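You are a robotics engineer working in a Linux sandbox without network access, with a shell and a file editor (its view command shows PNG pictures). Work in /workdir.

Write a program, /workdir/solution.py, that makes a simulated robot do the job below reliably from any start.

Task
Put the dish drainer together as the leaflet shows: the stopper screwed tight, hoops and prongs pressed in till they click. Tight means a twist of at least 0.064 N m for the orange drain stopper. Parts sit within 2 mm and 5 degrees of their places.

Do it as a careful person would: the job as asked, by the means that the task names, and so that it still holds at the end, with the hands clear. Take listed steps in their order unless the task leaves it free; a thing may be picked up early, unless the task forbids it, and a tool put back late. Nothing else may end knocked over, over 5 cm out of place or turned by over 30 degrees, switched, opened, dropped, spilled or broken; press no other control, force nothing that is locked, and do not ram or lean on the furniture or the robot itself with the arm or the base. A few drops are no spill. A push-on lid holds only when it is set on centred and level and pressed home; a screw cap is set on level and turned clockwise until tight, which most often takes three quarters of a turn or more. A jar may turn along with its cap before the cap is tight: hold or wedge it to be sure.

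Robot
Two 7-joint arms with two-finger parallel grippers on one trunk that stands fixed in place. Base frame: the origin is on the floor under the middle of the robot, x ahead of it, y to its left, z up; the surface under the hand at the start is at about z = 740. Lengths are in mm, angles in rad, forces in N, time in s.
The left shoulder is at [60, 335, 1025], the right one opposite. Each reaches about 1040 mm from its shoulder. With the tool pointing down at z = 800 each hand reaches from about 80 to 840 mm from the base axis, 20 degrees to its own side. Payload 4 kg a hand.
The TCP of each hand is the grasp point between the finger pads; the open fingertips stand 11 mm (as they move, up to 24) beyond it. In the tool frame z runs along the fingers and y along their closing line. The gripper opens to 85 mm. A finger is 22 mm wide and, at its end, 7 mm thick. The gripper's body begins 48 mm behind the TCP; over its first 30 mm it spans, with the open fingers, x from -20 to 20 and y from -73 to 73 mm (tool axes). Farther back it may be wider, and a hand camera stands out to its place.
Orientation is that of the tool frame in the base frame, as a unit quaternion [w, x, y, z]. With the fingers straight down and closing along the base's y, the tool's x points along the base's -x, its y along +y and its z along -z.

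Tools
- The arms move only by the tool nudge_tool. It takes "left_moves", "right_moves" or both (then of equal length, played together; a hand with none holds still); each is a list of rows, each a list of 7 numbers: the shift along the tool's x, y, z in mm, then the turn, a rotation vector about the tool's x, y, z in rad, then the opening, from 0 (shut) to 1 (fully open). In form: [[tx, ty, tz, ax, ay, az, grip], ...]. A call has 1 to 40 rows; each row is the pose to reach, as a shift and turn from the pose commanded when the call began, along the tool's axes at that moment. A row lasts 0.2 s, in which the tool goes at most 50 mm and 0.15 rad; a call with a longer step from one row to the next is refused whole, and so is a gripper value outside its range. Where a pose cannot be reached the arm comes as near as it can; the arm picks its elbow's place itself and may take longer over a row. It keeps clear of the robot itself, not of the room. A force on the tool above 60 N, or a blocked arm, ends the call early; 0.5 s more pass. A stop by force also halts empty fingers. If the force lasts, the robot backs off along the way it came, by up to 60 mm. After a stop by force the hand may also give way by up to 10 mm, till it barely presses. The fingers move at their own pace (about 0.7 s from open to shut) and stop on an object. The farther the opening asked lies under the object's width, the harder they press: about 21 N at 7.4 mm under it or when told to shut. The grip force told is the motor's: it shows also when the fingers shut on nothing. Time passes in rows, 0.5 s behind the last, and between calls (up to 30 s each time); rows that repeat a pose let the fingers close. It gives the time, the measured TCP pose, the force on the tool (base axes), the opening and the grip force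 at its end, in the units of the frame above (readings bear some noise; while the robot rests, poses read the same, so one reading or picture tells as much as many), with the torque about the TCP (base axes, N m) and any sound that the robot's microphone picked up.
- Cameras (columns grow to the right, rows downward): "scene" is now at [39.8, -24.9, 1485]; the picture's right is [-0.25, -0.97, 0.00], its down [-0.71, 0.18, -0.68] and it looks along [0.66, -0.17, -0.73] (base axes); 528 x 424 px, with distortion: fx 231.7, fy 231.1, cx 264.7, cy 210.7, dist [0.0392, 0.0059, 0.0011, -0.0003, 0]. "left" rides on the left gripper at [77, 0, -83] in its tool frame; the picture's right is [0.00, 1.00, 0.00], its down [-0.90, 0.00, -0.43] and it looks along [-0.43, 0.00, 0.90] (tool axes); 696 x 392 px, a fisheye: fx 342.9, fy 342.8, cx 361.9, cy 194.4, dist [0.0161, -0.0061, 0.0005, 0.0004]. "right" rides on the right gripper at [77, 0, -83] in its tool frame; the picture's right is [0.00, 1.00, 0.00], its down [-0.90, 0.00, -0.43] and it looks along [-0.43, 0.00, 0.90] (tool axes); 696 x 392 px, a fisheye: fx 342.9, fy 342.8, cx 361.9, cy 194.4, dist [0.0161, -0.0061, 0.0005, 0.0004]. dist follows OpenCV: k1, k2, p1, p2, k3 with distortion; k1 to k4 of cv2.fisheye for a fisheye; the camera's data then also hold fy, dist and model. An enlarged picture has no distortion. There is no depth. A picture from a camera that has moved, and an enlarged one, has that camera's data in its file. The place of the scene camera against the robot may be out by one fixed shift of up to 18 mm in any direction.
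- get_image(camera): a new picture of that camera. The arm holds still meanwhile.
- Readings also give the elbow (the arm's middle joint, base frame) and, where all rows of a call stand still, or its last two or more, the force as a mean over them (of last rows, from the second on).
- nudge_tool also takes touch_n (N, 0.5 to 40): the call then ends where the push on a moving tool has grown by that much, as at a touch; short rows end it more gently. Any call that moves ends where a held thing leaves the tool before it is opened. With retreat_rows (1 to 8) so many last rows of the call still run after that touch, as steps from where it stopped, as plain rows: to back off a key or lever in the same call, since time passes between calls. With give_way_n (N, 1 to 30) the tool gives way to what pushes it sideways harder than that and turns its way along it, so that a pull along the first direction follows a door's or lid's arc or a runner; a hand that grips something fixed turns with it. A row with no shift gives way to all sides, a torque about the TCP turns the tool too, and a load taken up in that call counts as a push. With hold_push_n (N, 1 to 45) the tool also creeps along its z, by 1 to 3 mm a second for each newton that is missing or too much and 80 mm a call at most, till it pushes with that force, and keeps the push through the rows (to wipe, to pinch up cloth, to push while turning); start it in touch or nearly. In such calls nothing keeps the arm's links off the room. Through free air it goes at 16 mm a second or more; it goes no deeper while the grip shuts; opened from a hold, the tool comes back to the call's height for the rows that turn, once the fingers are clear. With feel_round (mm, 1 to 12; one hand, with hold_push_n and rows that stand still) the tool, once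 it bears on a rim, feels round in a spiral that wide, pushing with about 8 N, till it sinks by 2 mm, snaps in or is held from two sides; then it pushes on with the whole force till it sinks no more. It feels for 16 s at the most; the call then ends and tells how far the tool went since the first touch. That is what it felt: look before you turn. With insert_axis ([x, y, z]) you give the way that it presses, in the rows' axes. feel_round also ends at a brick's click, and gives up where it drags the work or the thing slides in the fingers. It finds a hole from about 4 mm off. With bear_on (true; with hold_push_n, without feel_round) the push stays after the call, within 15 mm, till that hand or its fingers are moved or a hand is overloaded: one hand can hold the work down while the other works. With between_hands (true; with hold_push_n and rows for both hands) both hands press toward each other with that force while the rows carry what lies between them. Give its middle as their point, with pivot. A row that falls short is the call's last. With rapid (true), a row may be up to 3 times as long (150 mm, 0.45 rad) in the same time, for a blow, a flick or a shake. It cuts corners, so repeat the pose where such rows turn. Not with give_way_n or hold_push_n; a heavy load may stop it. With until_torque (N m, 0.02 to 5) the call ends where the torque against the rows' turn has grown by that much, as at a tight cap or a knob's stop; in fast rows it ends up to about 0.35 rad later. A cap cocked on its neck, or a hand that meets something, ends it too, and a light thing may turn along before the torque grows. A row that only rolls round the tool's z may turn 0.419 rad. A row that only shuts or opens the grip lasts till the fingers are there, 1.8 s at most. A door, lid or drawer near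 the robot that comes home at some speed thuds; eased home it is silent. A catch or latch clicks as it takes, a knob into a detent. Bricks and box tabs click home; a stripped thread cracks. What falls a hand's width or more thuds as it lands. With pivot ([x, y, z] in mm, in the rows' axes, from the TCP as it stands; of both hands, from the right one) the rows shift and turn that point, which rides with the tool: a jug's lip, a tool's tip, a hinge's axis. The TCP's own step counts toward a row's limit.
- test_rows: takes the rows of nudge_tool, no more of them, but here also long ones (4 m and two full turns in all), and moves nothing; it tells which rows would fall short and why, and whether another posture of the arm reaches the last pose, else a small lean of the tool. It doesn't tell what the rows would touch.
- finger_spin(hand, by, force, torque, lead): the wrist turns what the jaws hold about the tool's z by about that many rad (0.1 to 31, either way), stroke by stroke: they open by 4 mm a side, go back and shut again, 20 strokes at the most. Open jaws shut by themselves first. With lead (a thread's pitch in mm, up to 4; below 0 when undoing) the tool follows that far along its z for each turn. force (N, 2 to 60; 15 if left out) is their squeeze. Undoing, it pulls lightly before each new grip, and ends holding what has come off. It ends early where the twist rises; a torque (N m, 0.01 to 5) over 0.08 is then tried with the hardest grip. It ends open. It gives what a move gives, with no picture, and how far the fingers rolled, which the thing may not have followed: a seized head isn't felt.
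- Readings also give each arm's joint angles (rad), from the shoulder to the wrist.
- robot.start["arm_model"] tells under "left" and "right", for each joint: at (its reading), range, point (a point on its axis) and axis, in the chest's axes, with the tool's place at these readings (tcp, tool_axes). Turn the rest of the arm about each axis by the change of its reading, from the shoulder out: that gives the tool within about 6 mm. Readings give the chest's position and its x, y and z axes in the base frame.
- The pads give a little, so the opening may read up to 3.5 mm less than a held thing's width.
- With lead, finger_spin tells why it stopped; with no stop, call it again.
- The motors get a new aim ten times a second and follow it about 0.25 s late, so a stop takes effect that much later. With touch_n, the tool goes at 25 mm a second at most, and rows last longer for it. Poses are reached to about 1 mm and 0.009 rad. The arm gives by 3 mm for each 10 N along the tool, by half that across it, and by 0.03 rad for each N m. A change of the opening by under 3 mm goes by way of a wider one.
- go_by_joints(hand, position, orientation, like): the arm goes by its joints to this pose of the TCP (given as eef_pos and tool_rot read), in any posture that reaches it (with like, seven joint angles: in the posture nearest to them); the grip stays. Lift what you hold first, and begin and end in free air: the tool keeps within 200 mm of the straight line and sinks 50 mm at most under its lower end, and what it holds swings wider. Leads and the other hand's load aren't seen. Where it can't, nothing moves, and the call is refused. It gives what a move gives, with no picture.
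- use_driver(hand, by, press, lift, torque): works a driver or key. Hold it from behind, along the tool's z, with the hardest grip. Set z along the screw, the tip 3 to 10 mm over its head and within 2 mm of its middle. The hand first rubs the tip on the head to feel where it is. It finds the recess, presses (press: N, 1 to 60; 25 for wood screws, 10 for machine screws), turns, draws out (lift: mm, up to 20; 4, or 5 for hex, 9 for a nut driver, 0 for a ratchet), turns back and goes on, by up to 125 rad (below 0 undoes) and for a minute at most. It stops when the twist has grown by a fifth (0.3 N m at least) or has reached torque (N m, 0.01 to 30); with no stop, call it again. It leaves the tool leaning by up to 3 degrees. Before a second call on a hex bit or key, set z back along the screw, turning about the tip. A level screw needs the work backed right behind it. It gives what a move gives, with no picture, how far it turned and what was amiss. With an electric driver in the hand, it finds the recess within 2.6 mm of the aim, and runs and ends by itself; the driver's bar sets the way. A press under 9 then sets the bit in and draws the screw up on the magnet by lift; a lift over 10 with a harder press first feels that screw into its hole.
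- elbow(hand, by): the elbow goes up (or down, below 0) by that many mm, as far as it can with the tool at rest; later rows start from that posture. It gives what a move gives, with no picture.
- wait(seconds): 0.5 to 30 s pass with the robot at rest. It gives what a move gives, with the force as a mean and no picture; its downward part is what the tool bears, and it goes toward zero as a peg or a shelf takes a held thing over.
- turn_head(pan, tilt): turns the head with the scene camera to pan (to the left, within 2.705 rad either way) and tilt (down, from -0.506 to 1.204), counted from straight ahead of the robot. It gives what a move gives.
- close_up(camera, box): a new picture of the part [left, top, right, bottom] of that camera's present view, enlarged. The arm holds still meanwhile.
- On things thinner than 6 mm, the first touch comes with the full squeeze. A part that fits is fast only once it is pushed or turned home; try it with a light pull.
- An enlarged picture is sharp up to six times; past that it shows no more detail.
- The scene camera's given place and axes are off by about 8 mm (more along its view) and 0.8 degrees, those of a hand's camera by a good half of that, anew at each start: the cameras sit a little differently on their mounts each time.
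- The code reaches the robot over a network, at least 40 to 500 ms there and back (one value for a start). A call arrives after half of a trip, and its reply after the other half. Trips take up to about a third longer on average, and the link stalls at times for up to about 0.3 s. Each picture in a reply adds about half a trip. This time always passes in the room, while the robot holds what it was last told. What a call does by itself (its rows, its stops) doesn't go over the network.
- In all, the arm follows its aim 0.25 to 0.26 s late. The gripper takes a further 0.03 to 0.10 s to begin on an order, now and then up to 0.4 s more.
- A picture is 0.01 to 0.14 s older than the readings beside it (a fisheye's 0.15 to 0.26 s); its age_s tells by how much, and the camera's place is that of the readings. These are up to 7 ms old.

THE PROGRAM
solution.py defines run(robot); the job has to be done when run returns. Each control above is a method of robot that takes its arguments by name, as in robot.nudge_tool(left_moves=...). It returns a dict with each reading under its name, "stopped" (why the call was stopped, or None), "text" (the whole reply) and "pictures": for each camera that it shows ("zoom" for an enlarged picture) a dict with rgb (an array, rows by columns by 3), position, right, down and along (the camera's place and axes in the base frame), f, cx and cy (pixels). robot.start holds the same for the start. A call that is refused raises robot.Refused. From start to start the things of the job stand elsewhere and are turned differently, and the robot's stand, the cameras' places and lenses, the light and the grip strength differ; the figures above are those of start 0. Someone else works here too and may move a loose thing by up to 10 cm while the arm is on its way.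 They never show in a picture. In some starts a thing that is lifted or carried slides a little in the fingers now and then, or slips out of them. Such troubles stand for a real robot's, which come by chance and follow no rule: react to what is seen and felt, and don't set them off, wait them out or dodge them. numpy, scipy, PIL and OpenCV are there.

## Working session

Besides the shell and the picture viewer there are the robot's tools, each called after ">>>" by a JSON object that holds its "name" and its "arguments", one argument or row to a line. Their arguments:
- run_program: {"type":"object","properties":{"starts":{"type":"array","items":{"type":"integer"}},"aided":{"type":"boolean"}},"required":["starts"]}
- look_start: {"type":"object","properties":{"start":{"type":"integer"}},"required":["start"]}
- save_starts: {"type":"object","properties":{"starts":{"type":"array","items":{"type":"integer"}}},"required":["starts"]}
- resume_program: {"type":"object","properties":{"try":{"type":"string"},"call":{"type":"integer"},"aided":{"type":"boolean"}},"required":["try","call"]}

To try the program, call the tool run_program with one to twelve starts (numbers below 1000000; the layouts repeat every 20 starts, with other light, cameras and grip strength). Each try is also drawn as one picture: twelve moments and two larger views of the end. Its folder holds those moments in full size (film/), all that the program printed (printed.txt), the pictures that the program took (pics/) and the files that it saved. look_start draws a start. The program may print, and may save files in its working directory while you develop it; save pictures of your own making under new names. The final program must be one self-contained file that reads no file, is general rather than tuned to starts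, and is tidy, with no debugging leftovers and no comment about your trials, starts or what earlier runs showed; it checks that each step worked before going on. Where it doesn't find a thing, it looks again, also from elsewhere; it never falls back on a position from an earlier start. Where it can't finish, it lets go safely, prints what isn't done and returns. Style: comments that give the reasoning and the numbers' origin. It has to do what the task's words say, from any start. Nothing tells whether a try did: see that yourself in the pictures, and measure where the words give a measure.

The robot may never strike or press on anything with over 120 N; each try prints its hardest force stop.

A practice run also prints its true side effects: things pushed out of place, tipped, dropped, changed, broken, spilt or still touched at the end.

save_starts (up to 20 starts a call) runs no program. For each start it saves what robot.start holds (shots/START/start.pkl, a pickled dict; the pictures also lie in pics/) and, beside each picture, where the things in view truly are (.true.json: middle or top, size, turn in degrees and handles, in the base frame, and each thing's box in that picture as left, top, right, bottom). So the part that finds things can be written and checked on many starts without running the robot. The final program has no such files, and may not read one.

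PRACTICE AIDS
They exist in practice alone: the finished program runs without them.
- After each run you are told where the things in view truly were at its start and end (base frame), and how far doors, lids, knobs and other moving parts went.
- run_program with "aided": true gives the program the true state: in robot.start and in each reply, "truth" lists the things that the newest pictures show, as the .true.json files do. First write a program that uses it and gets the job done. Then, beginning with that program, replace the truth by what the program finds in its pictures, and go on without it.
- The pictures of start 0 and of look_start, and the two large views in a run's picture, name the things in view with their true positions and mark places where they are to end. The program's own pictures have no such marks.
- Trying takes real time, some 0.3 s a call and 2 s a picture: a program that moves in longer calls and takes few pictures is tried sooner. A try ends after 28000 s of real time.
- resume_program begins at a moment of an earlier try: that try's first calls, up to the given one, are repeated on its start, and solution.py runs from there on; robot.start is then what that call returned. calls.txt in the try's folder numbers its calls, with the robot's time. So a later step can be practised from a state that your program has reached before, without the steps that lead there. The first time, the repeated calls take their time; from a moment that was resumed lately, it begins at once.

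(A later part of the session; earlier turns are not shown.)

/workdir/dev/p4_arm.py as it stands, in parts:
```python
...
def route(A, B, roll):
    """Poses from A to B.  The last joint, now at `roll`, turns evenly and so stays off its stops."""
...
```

View /workdir/runs/016_start61/film.png

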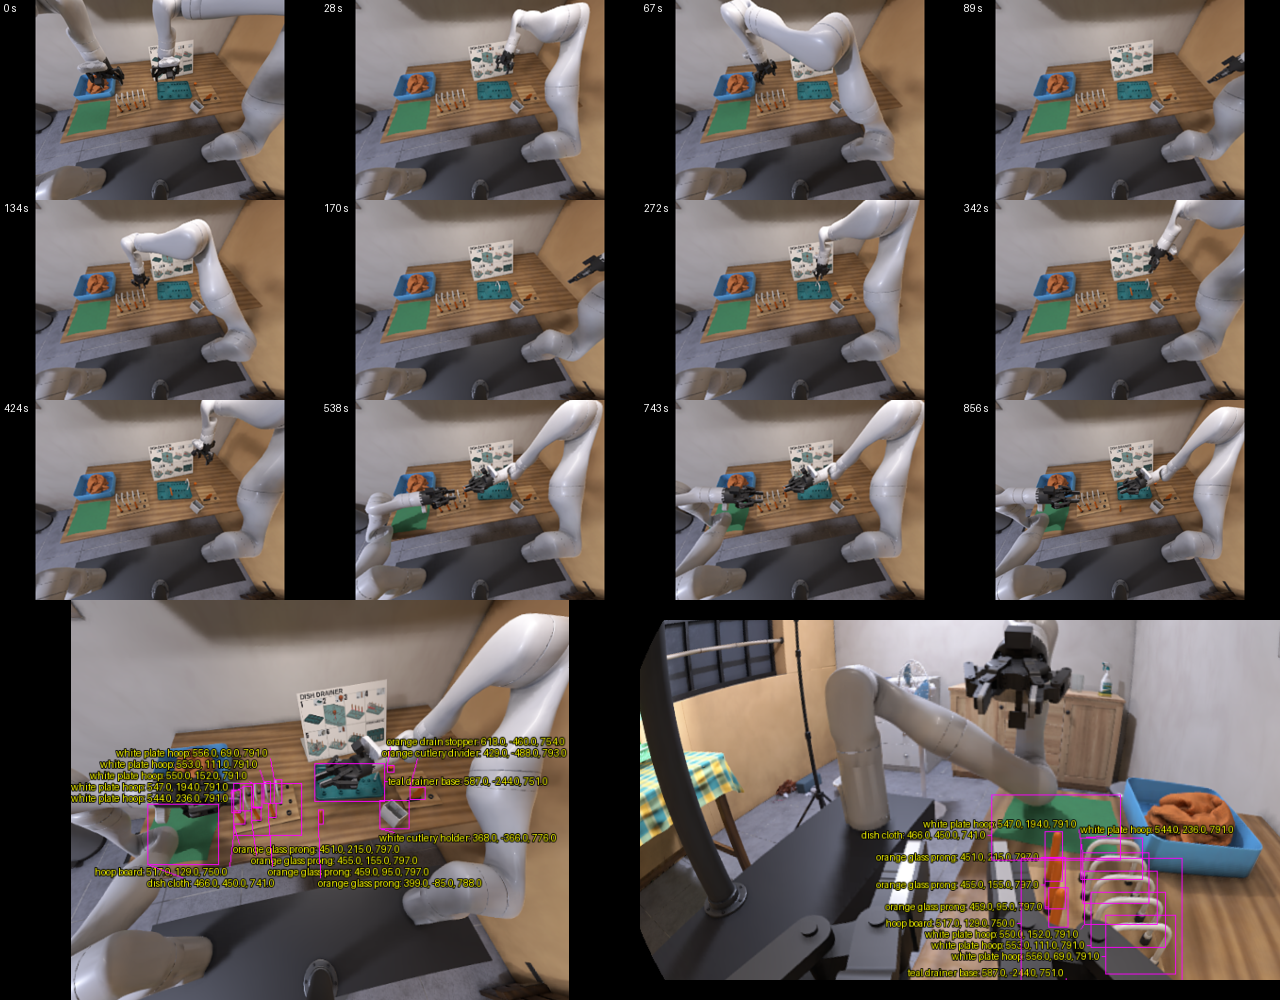

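```bash
cd /workdir; cut -c1-230 runs/016_start60/log.txt | grep -v "nudge\|elbow\|fit base" | awk -F'[][ ]+' '$2>=236' | grep -v "^\[[ 0-9.]*\]       \[.* $" | grep -v "find prong\|find hoop\|find divider\|find stopper\|board" | head -120
```

```text
[ 236  399.8] PRINT Looking again: the prong has left the fingers.
[ 236  399.8] == look_again prong
[ 236  399.8] == survey prong
[ 236  399.8] == find_base prong
[ 298  471.9] find holder 1 of 1 pics [292, 295, 298] 7.5s rss 632
[ 298  471.9] == take prong
[ 298  471.9] plan prong [554.2, -97.7, 788.7] tilt 0.0 yaw 42.2 to_place 0.1s grasp [0.0, 0.0, 83.9] tilt 0 cost 0.00 pick 0.00 gap 29
[ 301  506.2]   fit prong pics [301] q 1.00 moved 0.2 [554.0, -97.7, 788.7] tilt 0.0 yaw -77.9  | err [-1.0, 0.3, 0.7] true tilt 0 yaw 93.0
[ 305  513.4] == deliver prong
[ 306  515.9] == insert prong
[ 310  519.1]   fit prong pics [309, 310] q 0.70 moved 1.7 [595.6, -305.9, 916.0] tilt 0.8 yaw -82.8  | err [-0.4, 1.1, 3.0] true tilt 1 yaw 86.0
[ 310  519.1]   fit prong pics [309, 310] q 0.95 moved 2.4 [595.5, -306.0, 914.2] tilt 0.5 yaw -82.7  | err [-0.5, 1.0, 1.2] true tilt 1 yaw 86.0
[ 310  519.1]   HELD prong true-gripped [-0.2, 0.1, 3.4] true-est [-1.1, 0.4, 1.2] tilt true 1 gripped 0.5 est 0.5
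[ 314  525.0]   fit prong pics [313, 314] q 0.72 moved 1.6 [596.0, -305.3, 823.1] tilt 0.5 yaw -82.8  | err [-1.0, 1.7, 3.1] true tilt 0 yaw 86.0
[ 314  525.0]   fit prong pics [313, 314] q 0.83 moved 1.9 [596.0, -305.1, 822.0] tilt 0.3 yaw -82.8  | err [-1.0, 1.9, 2.0] true tilt 0 yaw 86.0
[ 314  525.0]   HELD prong true-gripped [-0.8, 0.6, 3.4] true-est [-2.0, 0.8, 2.0] tilt true 0 gripped 0.2 est 0.3
[ 318  532.0] == fasten prong
[ 320  535.4] == in_place prong
[ 323  536.5]   fit prong pics [322, 323] q 0.84 moved 0.7 [595.2, -306.1, 793.5] tilt 0.3 yaw 67.2  | err [-0.8, 0.9, 0.5] true tilt 0 yaw 86.0
[ 323  536.5] == install holder
[ 323  536.5] == take holder
[ 323  536.5] == study holder
[ 332  551.0] find holder 1 of 1 pics [326, 329, 332] 2.1s rss 632
[ 332  551.0]       [752.2, -512.7, 780.2] tilt 6.2 yaw 131.0  | err [0.2, 0.3, -0.8] true tilt 7 yaw 131.0
[ 332  551.0] plan holder [752.2, -512.7, 780.2] tilt 6.2 yaw 131.0 to_place 0.9s None
[ 332  551.0] plan holder [752.2, -512.7, 780.2] tilt 6.2 yaw 131.0 best_stop 0.9s None
[ 332  551.0] plan holder [752.2, -512.7, 780.2] tilt 6.2 yaw 131.0 best_stop 0.9s None
[ 332  551.0] plan holder [752.2, -512.7, 780.2] tilt 6.2 yaw 131.0 best_stop 0.9s None
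[ 332  551.0] plan holder [752.2, -512.7, 780.2] tilt 6.2 yaw 131.0 best_stop 0.9s None
[ 332  551.0] PRINT Looking again: no holder is seen where it can be gripped.
[ 332  551.0] == look_again holder
[ 332  551.0] == survey holder
[ 332  551.0] == find_base holder
[ 381  619.9] find holder 1 of 1 pics [375, 378, 381] 8.5s rss 632
[ 381  619.9] == take holder
[ 381  619.9] == study holder
[ 390  662.4] find holder 1 of 1 pics [384, 387, 390] 1.9s rss 632
[ 390  662.4]       [751.9, -512.8, 780.7] tilt 6.4 yaw 131.0  | err [-0.1, 0.2, -0.3] true tilt 7 yaw 131.0
[ 390  662.4] plan holder [751.9, -512.8, 780.7] tilt 6.4 yaw 131.0 to_place 0.8s None
[ 390  662.4] plan holder [751.9, -512.8, 780.7] tilt 6.4 yaw 131.0 best_stop 0.7s None
[ 390  662.4] plan holder [751.9, -512.8, 780.7] tilt 6.4 yaw 131.0 best_stop 0.7s None
[ 390  662.4] plan holder [751.9, -512.8, 780.7] tilt 6.4 yaw 131.0 best_stop 0.8s None
[ 390  662.4] plan holder [751.9, -512.8, 780.7] tilt 6.4 yaw 131.0 best_stop 0.8s None
[ 390  662.4] PRINT Looking again: no holder is seen where it can be gripped.
[ 390  662.4] == look_again holder
[ 390  662.4] == survey holder
[ 390  662.4] == find_base holder
[ 439  729.7] find holder 1 of 1 pics [433, 436, 439] 8.9s rss 632
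[ 439  729.7] == take holder
[ 439  729.7] == study holder
[ 448  772.9] find holder 1 of 1 pics [442, 445, 448] 2.2s rss 632
[ 448  772.9]       [751.4, -513.0, 780.6] tilt 6.8 yaw 130.9  | err [-0.6, 0.0, -0.4] true tilt 7 yaw 131.0
[ 448  772.9] plan holder [751.4, -513.0, 780.6] tilt 6.8 yaw 130.9 to_place 1.8s grasp [0.0, 1.8, 42.7] tilt 15 cost 0.63 pick 0.38 gap 64
[ 451  779.8]   fit holder pics [451] q 0.98 moved 1.0 [751.8, -513.0, 781.0] tilt 6.4 yaw 130.9  | err [-0.2, -0.0, -0.0] true tilt 7 yaw 131.0
[ 451  779.8]   fit holder pics [442, 445, 448, 451] q 0.85 moved 0.8 [751.6, -512.9, 780.8] tilt 6.7 yaw 131.0  | err [-0.4, 0.1, -0.2] true tilt 7 yaw 131.0
[ 454  787.7] == deliver holder
[ 456  792.2] DROP holder
[ 458  795.1] PRINT Looking again: the holder has left the fingers.
[ 458  795.1] == look_again holder
[ 458  795.1] == survey holder
[ 458  795.1] == find_base holder
[ 556  905.1] find holder 0 of 1 pics [550, 553, 556] 13.5s rss 877
[ 556  905.1] == take holder
[ 556  905.1] PRINT Looking again: no holder is seen where it can be gripped.
[ 556  905.1] == look_again holder
[ 556  905.1] == survey holder
[ 556  905.1] == find_base holder
[ 652 1048.3] find holder 0 of 1 pics [646, 649, 652] 13.2s rss 877
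[ 652 1048.3] == take holder
[ 652 1048.3] PRINT Looking again: no holder is seen where it can be gripped.
[ 652 1048.3] == look_again holder
[ 652 1048.3] == survey holder
[ 652 1048.3] == find_base holder
[ 748 1188.9] find holder 0 of 1 pics [742, 745, 748] 13.2s rss 877
[ 748 1188.9] == take holder
[ 748 1188.9] PRINT Looking again: no holder is seen where it can be gripped.
[ 748 1188.9] == look_again holder
[ 748 1188.9] == survey holder
[ 748 1188.9] == find_base holder
[ 850 1333.6] find holder 0 of 1 pics [844, 847, 850] 14.3s rss 877
[ 850 1333.6] == take holder
[ 850 1333.6] PRINT Looking again: no holder is seen where it can be gripped.
[ 850 1333.6] == look_again holder
[ 850 1333.6] == survey holder
[ 850 1333.6] == find_base holder
[ 944 1472.8] find holder 0 of 1 pics [938, 941, 944] 13.4s rss 877
[ 944 1472.8] == take holder
[ 944 1472.8] PRINT Looking again: no holder is seen where it can be gripped.
[ 944 1472.8] == look_again holder
[ 944 1472.8] == survey holder
[ 944 1472.8] == find_base holder
[1040 1611.0] find holder 1 of 1 pics [1034, 1037, 1040] 13.7s rss 888
[1040 1611.0] == take holder
[1040 1611.0] == study holder
[1049 1656.5] find holder 1 of 1 pics [1043, 1046, 1049] 1.9s rss 888
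[1049 1656.5]       [735.1, -305.8, 776.0] tilt 97.8 yaw 1.9  | err [-1.9, 2.2, -5.0] true tilt 83 yaw -23.0
[1049 1656.5] plan holder [735.1, -305.8, 776.0] tilt 97.8 yaw 1.9 to_place 1.1s None
[1049 1656.5] plan holder [735.1, -305.8, 776.0] tilt 97.8 yaw 1.9 best_stop 1.1s None
[1049 1656.5] plan holder [735.1, -305.8, 776.0] tilt 97.8 yaw 1.9 best_stop 1.3s grasp [26.9, 9.8, 36.0] tilt 90 cost 1.90 pick 1.58 gap 76.4
[1055 1674.7]   fit holder pics [1055] q 0.97 moved 9.2 [736.4, -307.5, 779.7] tilt 96.8 yaw 159.4  | err [-0.6, 0.5, -1.3] true tilt 83 yaw -23.0
[1055 1674.7]   fit holder pics [1043, 1046, 1049, 1055] q 0.79 moved 10.6 [736.3, -307.5, 780.7] tilt 96.8 yaw 158.2  | err [-0.7, 0.5, -0.3] true tilt 83 yaw -23.0
[1058 1678.5]   fit holder pics [1058] q 0.97 moved 1.5 [736.7, -307.3, 781.3] tilt 96.9 yaw 156.8  | err [-0.3, 0.7, 0.3] true tilt 83 yaw -23.0
[1058 1678.5]   fit holder pics [1043, 1046, 1049, 1055, 1058] q 0.82 moved 0.4 [736.5, -307.4, 780.7] tilt 96.6 yaw 157.6  | err [-0.5, 0.6, -0.3] true tilt 83 yaw -23.0
[1061 1683.8] == deliver holder
[1062 1686.3] == put_down holder
[1067 1695.8]   fit holder pics [1067] q 0.98 moved 1.1 [499.8, -185.0, 906.4] tilt 90.2 yaw -90.0  | err [-0.2, 1.0, -0.6] true tilt 90 yaw 90.0
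[1067 1695.8]   fit holder pics [1067] q 0.99 moved 1.3 [499.8, -184.6, 906.4] tilt 90.2 yaw -90.0  | err [-0.2, 1.4, -0.6] true tilt 90 yaw 90.0
[1067 1695.8]   HELD holder true-gripped [0.5, -0.6, -0.4] true-est [0.3, -0.2, -1.1] tilt true 90 gripped 90.1 est 90.2
[1071 1707.9] == take holder
[1071 1707.9] == study holder
[1082 1726.4] find holder 1 of 1 pics [1074, 1077, 1082] 2.5s rss 888
[1082 1726.4]       [499.6, -186.4, 779.7] tilt 90.1 yaw 89.8  | err [-0.4, 0.6, -0.3] true tilt 90 yaw 90.0
[1082 1726.4] plan holder [499.6, -186.4, 779.7] tilt 90.1 yaw 89.8 to_place 6.1s grasp [0.0, -6.0, 62.4] tilt 60 cost 0.50 pick 0.30 gap 64
[1085 1742.2]   fit holder pics [1085] q 0.88 moved 1.1 [499.6, -185.7, 779.2] tilt 89.5 yaw -90.2  | err [-0.4, 1.3, -0.8] true tilt 90 yaw 90.0
[1085 1742.2]   fit holder pics [1074, 1077, 1082, 1085] q 0.74 moved 0.8 [499.7, -186.0, 779.3] tilt 90.0 yaw -89.9  | err [-0.3, 1.0, -0.7] true tilt 90 yaw 90.0
[1088 1750.1] == deliver holder
[1089 1752.7] == insert holder
[1095 1763.5]   fit holder pics [1094, 1095] q 0.95 moved 1.4 [771.4, -143.0, 904.0] tilt 0.5 yaw -112.2  | err [0.4, 0.0, -0.0] true tilt 0 yaw 68.0
[1095 1763.5]   fit holder pics [1094, 1095] q 0.92 moved 1.6 [771.4, -142.9, 903.7] tilt 0.4 yaw -112.3  | err [0.4, 0.1, -0.3] true tilt 0 yaw 68.0
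[1095 1763.5]   HELD holder true-gripped [-1.0, -0.1, 0.2] true-est [-0.2, 0.2, -0.3] tilt true 0 gripped 0.2 est 0.5
```

View /workdir/runs/016_start60/film.png

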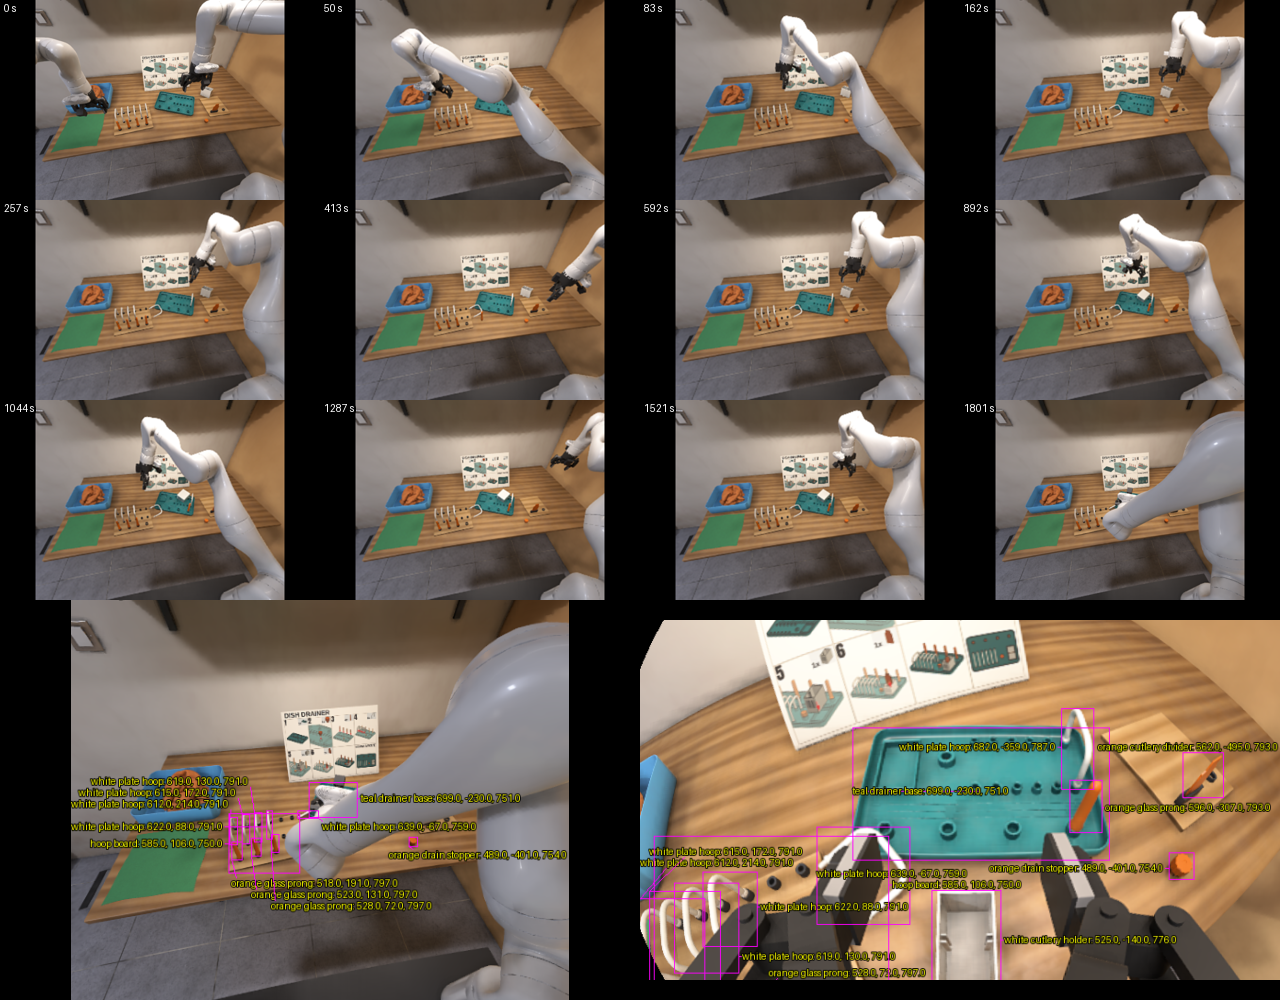

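```bash
cd /workdir
cat dev/p3_find.py; cat dev/rec.py dev/lib.py
```

```text
# ---------------------------------------------------------------------------- the table from above

def consensus(shots, colour, corner, size, z, step):
    """The share of the shots that show the colour at each place of the level z."""
    views = [s.plan_view(s.colour(colour), corner, size, z, step) for s in shots]
    return sum(v * valid for v, valid in views) / np.maximum(sum(valid for _, valid in views), 2)


class Plan:
    """Where the table is bare, where parts may lie at all, and where there are black stands."""

    CORNER, SIZE, STEP = np.array([100.0, -1100.0]), (950, 1700), 2.0

    def __init__(self, shots, base):
        def seen(colour, height):
            return consensus(shots, colour, self.CORNER, self.SIZE, base[2, 3] + height, self.STEP)

        self.table, self.wood = base[2, 3], seen('wood', 0)
        # A gap in the wood that is far wider than any part is the floor, the leaflet, the tub or the cloth.
        on_base = self.footprint(BASE, base, 25)
        self.open = self.shrunk(~self.shrunk(~(self.shrunk(self.wood > 0.6, 8) | on_base), 85), 70)
        self.stands = cv2.GaussianBlur(seen('black', BOARD + 6) + 0.3 * (1 - seen('wood', BOARD + 2)), (0, 0), 2)
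        self.stands *= self.shrunk(self.open, 22) & ~on_base

    def shrunk(self, mask, radius):
        return self.STEP * cv2.distanceTransform(mask.astype(np.uint8), cv2.DIST_L2, 5) > radius

    def footprint(self, model, T, margin):
        cells = (apply(T, model.corners)[:, :2] - self.CORNER) / self.STEP
        outline = cv2.convexHull(cells[:, ::-1].astype(np.int32))
        return ~self.shrunk(cv2.fillConvexPoly(np.ones(self.wood.shape, np.uint8), outline, 0), margin)

    def at(self, image, points):
        cells = np.clip((points[..., :2] - self.CORNER) / self.STEP + 0.5, 0, np.array(image.shape) - 1)
        return image[tuple(np.moveaxis(cells.astype(int), -1, 0))]

    def find_board(self, board, others):
        """The pose at which the board's black stands show, with wood beside them; or None."""
        taken = np.any([self.footprint(*other, 5) for other in others] + [self.stands < 0.4], 0)
        spots = (self.CORNER + self.STEP * np.argwhere(~taken)) @ (1, 1j)
        yaws, n = np.arange(0, 360, 1.5) * DEG, len(board.black)
        pattern = np.exp(1j * yaws)[:, None] * ((np.array(board.black + board.bare) - board.black[-1]) @ (1, 1j))
        best, least = None, 0.2
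        for spot in spots:
            points = spot + pattern
            shown = np.minimum(self.at(self.stands, np.stack([points.real, points.imag], -1)), 0.8)
            score = shown[:, :n].mean(1) - shown[:, n:].mean(1)
            if score.max() > least:
                least = score.max()
                best = shift(spot.real, spot.imag, self.table) @ turn(Z * yaws[score.argmax()])
        return None if best is None else best @ shift(-np.r_[board.black[-1], 0])


# ---------------------------------------------------------------------------- finding the parts

UPRIGHT, ON_EDGE, FLAT_ON, INVERTED = (turn(v * math.pi / 2) for v in (0 * X, X, Y, 2 * X))
SELF_STANDING = (STOPPER, HOLDER)       # the others stand only in a stand or socket


class Search:
    """Where each view shows a part's colour, projected onto the table under a box of the room."""

    STEP, RIM = 2.0, 130.0

    def __init__(self, model, shots, low, high, known):
        self.model, self.low, self.high, self.corner = model, low, high, low[:2] - self.RIM
        self.views = []
        for shot in shots:
            image = np.dstack([shot.colour(model.colour), shot.colour('black')])
            image, valid = shot.plan_view(image, self.corner, (high - low)[:2] + 2 * self.RIM, low[2], self.STEP, known)
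            valid[[0, -1]] = valid[:, [0, -1]] = False
            # Thin parts must not fall between the probes; a black stand may hide a part's foot.
            black = 0.55 * image[..., 1]
            on, round_it = (np.maximum(c, black) for c in (cv2.dilate(image[..., 0], np.ones((3, 3))), image[..., 0]))
            # Views from afar count less.
            eye = shot.frame[:3, 3]
            spots = self.corner + self.STEP * np.moveaxis(np.indices(valid.shape), 0, -1)
            sight = valid * ramp(np.linalg.norm(spots - eye[:2], axis=-1) / (eye[2] - low[2]), 2.2, 0.9)
            self.views.append((eye, np.dstack([on * sight, round_it * sight, sight]).astype(np.float32)))
        # The probes, from the part's middle: all over it, then just inside its outmost corners.
        self.random = np.random.default_rng(0)
        self.inside = self.random.choice(skin(model.pieces, 3.0, -1.0), 32) - model.centre
        if model is HOLDER:
            self.inside = self.random.permutation(block(*[(-0.85, 0, 0.85)] * 3) * (24, 40, 41))
        ways = unit(self.random.normal(size=(60, 3)) / np.ptp(model.corners, axis=0))
        self.hull = model.corners[np.unique((ways @ model.corners.T).argmax(1))] - model.centre
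        self.probes = np.vstack([self.inside, self.hull - unit(self.hull)])

    def spots(self, eye, points):
        drop = (eye[2] - self.low[2]) / np.maximum(eye[2] - points[..., 2:], 1)
        return (eye[:2] - self.corner + (points[..., :2] - eye[:2]) * drop) / self.STEP

    @staticmethod
    def read(image, spots):
        at = np.moveaxis(spots + 0.5, -1, 0).astype(np.intp)
        return np.moveaxis(image.reshape(-1, 3)[np.ravel_multi_index(at, image.shape[:2], 'clip')], -1, 0)

    def agreed(self, points):
        """The share of the views that see each point which show the colour there."""
        on, _, sight = sum(self.read(image, self.spots(eye, points)) for eye, image in self.views)
        return on / np.maximum(sight, 1.6)

    def match(self, points):
        """For each set of probes: the colour on them less that 4 mm outside their outline."""
        total, count = np.zeros(len(points)), np.zeros(len(points))
        ways = circle(1.0, n=12)[:, :2]
        # Only the top of the holder is lit well enough to look white.
        weights = ramp(points[..., 2] - points[..., 2].max(1)[:, None], -25, -12) ** (self.model is HOLDER)
        weights /= weights.sum(1)[:, None]
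        for eye, image in self.views:
            rows = self.read(image, self.spots(eye, points[:, :6]))[2].any(1)
            spots = self.spots(eye, points[rows])
            outmost = np.take_along_axis(spots, (ways @ spots.transpose(0, 2, 1)).argmax(2)[..., None], 1)
            on, _, seen = (self.read(image, spots) * weights[rows]).sum(2)
            _, round_it, seen_round = self.read(image, outmost + ways * 4 / self.STEP).mean(2)
            # Glare can spoil a view, so none counts for less than nothing.
            total[rows] += np.maximum((2 * on - seen) * seen_round - round_it * seen, 0)
            count[rows] += seen * seen_round
        return total / np.maximum(count, 1.6)

    def foot(self, R):
        return (R[:, 2] @ self.hull.T).min(1)

    def score(self, R, p):
        """How likely the part is at these turns and places of its middle, up to about 1."""
        height = self.foot(R) + p[:, 2] - self.low[2]
        odd = ramp(height, -2, -8) + 0.1 * ramp(height, BOARD, 20) + 0.1 * ramp(height, 20, 60)     # sunk, afloat
        odd += 0.03 * (R[:, 2, 2] < 0.95) + (R[:, 2, 2] < -0.5) * (self.model not in SELF_STANDING)
        return self.match(self.probes @ R.transpose(0, 2, 1) + p[:, None]) - odd

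    def value(self, T):
        return self.score(T[None, :3, :3], apply(T, self.model.centre)[None])[0]

    def scatter(self, plan):
        """Random poses through the coloured spots of the room, most of them at rest."""
        random = self.random
        grid = np.stack(np.meshgrid(*(np.arange(a + 2, b, 5.0) for a, b in zip(self.low, self.high)), indexing='ij'), -1)
        patches, _ = label((self.agreed(grid) > 0.66) & plan.at(plan.open, grid), np.ones((3, 3, 3)))
        # A wide patch of the colour gets few more tries than a part.
        sizes = np.bincount(patches.ravel())[patches].ravel()
        chance = (patches.ravel() > 0) * np.minimum(sizes / 30, (sizes / 30) ** -0.7) + 1e-9
        n = int(np.clip(chance.sum() * 40, 6000, 40000))
        rests = np.array([UPRIGHT, UPRIGHT, UPRIGHT, ON_EDGE, ON_EDGE, FLAT_ON, INVERTED])[:, :3, :3]
        R = Rotation.from_rotvec(np.outer(random.uniform(0, 2 * math.pi, n), Z)).as_matrix() @ random.choice(rests, n)
        any_way = np.arange(n) % 4 == 0
        R[any_way] = Rotation.random(any_way.sum(), random_state=0).as_matrix()
        p = random.choice(grid.reshape(-1, 3), n, p=chance / chance.sum())
        p -= np.einsum('nij,nj->ni', R, random.choice(self.inside, n))
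        p[:, 2] = np.where(any_way, p[:, 2], self.low[2] + random.uniform(0, BOARD, n) - self.foot(R))
        return R, p

    def guesses(self, plan):
        """The likeliest poses: random ones are scored, and the better ones are bred."""
        model, random = self.model, self.random
        R, p = self.scatter(plan)
        value = np.concatenate([self.score(R[k:k + 4000], p[k:k + 4000]) for k in range(0, len(p), 4000)])
        for keep, spread in zip((800, 500, 300, 200, 150, 100), (6, 5, 4, 3, 2, 1)):
            # Only the best pose of each place and attitude lives on, so that no part crowds out another.
            order = np.argsort(-value)
            kind = np.c_[p / 12, 2 * R[:, 2, 2], 2 * abs(R[:, 0, 2 if model.round else 0])].round()
            best = order[np.sort(np.unique(kind[order], axis=0, return_index=True)[1])[:keep]]
            R, p, value = R[best], p[best], value[best]
            for k in range(12):
                free = (1, 1, 1) if k % 2 else (0, 0, 1)      # every other step keeps it resting as it is
                R1 = Rotation.from_rotvec(random.normal(0, spread / model.radius, p.shape) * free).as_matrix() @ R
                p1 = p + random.normal(0, 0.6 * spread, p.shape) * (1, 1, free[0])
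                value1 = self.score(R1, p1)
                better = value1 > value
                R[better], p[better], value[better] = R1[better], p1[better], value1[better]
        found = []
        for k in np.argsort(-value):
            T = pose(R[k], p[k]) @ shift(-model.centre)
            near = [other for other in found if np.linalg.norm(apply(T - other, model.centre)) < 20]
            if value[k] > 0.3 and len(near) < 4 and all(model.apart(T, other) > 10 for other in near):
                found.append(T)
        return found


def sharpest(shots, point, count=4):
    """The views that show the point in most detail."""
    showing = [s for s in shots if s.within(s.project(point), 15) and s.pick(s.cover(), s.project(point)) > 1e5]
    return sorted(showing, key=lambda s: np.linalg.norm(s.frame[:3, 3] - point) / s.f[0])[:count]


def upright(T):
    return T[2, 2] > 0.9999


def fit_part(model, T, shots, others, spread=4.0):
    """Fit a part that is within about `spread` mm of T; one that stands upright stays so."""
    turning = spread / model.radius
    rising, tipping = (0.7, FLAT) if upright(T) else (spread / 2, turning)
    reaches = (1.5 * spread, spread, spread / 2, 1.2)
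    return refine(model, T, shots, (spread, spread, rising, tipping, tipping, turning), reaches, others)


def variants(model, guess, table):
    """Poses that look much like the guess from afar, each with a bonus for how usual it is."""
    turns = np.arange(0, 360, 90 if model is HOLDER else 180) * DEG
    found = [(guess @ shift(model.centre) @ turn(X * a) @ shift(-model.centre), 0.0) for a in turns]
    if model not in SELF_STANDING:
        found = [(T, bonus) for T, bonus in found if T[2, 2] > -0.5]
    for T, _ in list(found):
        if T[2, 2] > 0.9:
            T = nudged(T, np.r_[0, 0, 0, rotvec(swing(T[:3, 2], Z))], model.centre)
            heights = (0.0, BOARD) if model in SELF_STANDING else (BOARD,)
            found += [(shift(0, 0, table + h - T[2, 3]) @ T, 0.05 if model in SELF_STANDING else 0.25)
                      for h in heights if abs(table + h - T[2, 3]) < 12] + [(T, 0.02)]
    return found


def find_parts(model, count, shots, low, high, known, plan, stands=(), guesses=()):
    """Up to `count` parts of this kind in a box over the table: in the stands, then anywhere."""
    found = []
    for anywhere in (False, True):
        if len(found) == count or not (anywhere or len(stands)):
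            continue
        search, fits = Search(model, shots, low, high, known + found), []
        for guess in [*guesses, *search.guesses(plan)[:6 + 4 * (count - len(found))]] if anywhere else stands:
            views = sharpest(shots, apply(guess, model.centre))
            for T, bonus in variants(model, guess, low[2]) if anywhere else [(guess, 0.0)]:
                T, share = fit_part(model, T, views, known + found) if len(views) > 1 else (T, 0)
                value = search.value(T) + 0.3 * (model is HOLDER and T[2, 2] > 0.5)     # its rim is harder to fit
                if share > 0.4 and value > 0.2:
                    fits.append((share + value + bonus, T))
        for _, T in sorted(fits, key=lambda fit: -fit[0]):
            if len(found) < count and all(np.linalg.norm(apply(T - other.pose, model.centre)) > 20 for other in found):
                found.append(Thing(model, T))
    return found
from lib import *
import json
from PIL import Image
MODELS={m.name:m for m in (STOPPER,PRONG,HOOP,HOLDER,DIVIDER,BASE,*[b.model for b in BOARDS])}
class Run:
    def __init__(s,name):
        s.dir=glob.glob(f'/workdir/runs/{name}*')[0]
        s.rec=pickle.load(open(s.dir+'/rec.pkl','rb'))
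        calls=[int(l.split()[0]) for l in open(s.dir+'/calls.txt') if l.split()[3] in('get_image','close_up')]
        files=sorted((f for f in glob.glob(s.dir+'/pics/*.png') if not os.path.basename(f).startswith('000_')),key=lambda f:int(os.path.basename(f).split('_')[0]))
        s.files=dict(zip(calls,files)); s.n=(len(calls),len(files))
    def picture(s,call):
        f=s.files[call]; d=json.load(open(f[:-4]+'.json')); d['rgb']=np.array(Image.open(f).convert('RGB')); return d
    def shot(s,spec):
        call,gap,lens,tint=spec; sh=Shot(s.picture(call),gap,lens,tint); sh.call=call; return sh
    def shots(s,r): return [s.shot(x) for x in r['shots']]
    def fits(s,model=None,call=None):
        return [r for r in s.rec if 'P' in r and (model is None or r['model']==model) and (call is None or call in [x[0] for x in r['shots']])]
    def finds(s,model=None): return [r for r in s.rec if 'find' in r and (model is None or r['find']==model)]
def others(r): return [Thing(MODELS[n],T) for n,T in r['others']]
def save(ims,cols,size,name='t'):
    fs=[]
    for i,im in enumerate(ims):
        cv2.imwrite(f'/tmp/m{i}.png',im); fs.append(f'/tmp/m{i}.png')
    os.system(f'python3 /workdir/dev/mont.py {cols} {size} '+' '.join(fs))
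import sys,glob,time,pickle,os
exec(''.join(open(f).read() for f in sorted(glob.glob('/workdir/dev/p[0-9]_*.py'))))
sys.path.insert(0,'/workdir/dev')
from mont import mont
def load(run,name):
    o=pickle.load(open(f'/workdir/runs/{run}/{name}.pkl','rb')); return list(o['pictures'].values())[0]
def draw(model,T,shot,im=None,reach=1.0,others=(),z=1):
    if im is None: im=cv2.resize(shot.rgb[:,:,::-1].astype(np.uint8),None,fx=z,fy=z,interpolation=cv2.INTER_CUBIC)
    M=inv(shot.frame)@T
    p,n,_,uv,mm,found=seek_edges(model,shot,M,reach,shot.cover(others))
    q=shot.pixels(apply(M,p)); ok=found&(np.abs(((q-uv)*n).sum(1))*mm<np.maximum(.45,1.1*mm))
    for a,k in zip(q,ok): cv2.circle(im,tuple((((a+.5)*z-.5)*16).round().astype(int)),16,(0,255,0) if k else (255,0,255),-1,cv2.LINE_AA,4)
    return im
def dataset(run):
    return pickle.load(open(f'/workdir/runs/{run}/data.pkl','rb'))
def bgr(p): return np.ascontiguousarray((p.rgb if isinstance(p,Shot) else p['rgb'])[:,:,::-1]).astype(np.uint8)
RUNS=sorted(os.path.basename(os.path.dirname(f)) for f in glob.glob('/workdir/runs/0[01][09]_*/data.pkl'))
def truths(D):
    out={}
    for d in D:
        for t in d['truth'] or []: out.setdefault(t['name'],{})[tuple(np.round(np.array(t['centre'])/20+.013))]=t
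    R={}
    for k,v in out.items():
        l=[]
        for t in v.values():
            if all(np.linalg.norm(np.array(t['centre'])-u['centre'])>8 for u in l): l.append(t)
        R[k]=l
    return R
def shots_of(D,tag,lens=np.eye(4),kind=None):
    tint=tint_of([Shot(d['picture'],d['gap'],lens) for d in D if d['tag']=='over'],740)
    return [Shot(d['picture'],d['gap'],lens,tint) for d in D if d['tag'].startswith(tag) and (kind is None or (kind=='raw')==('model' in d['picture']))]
```

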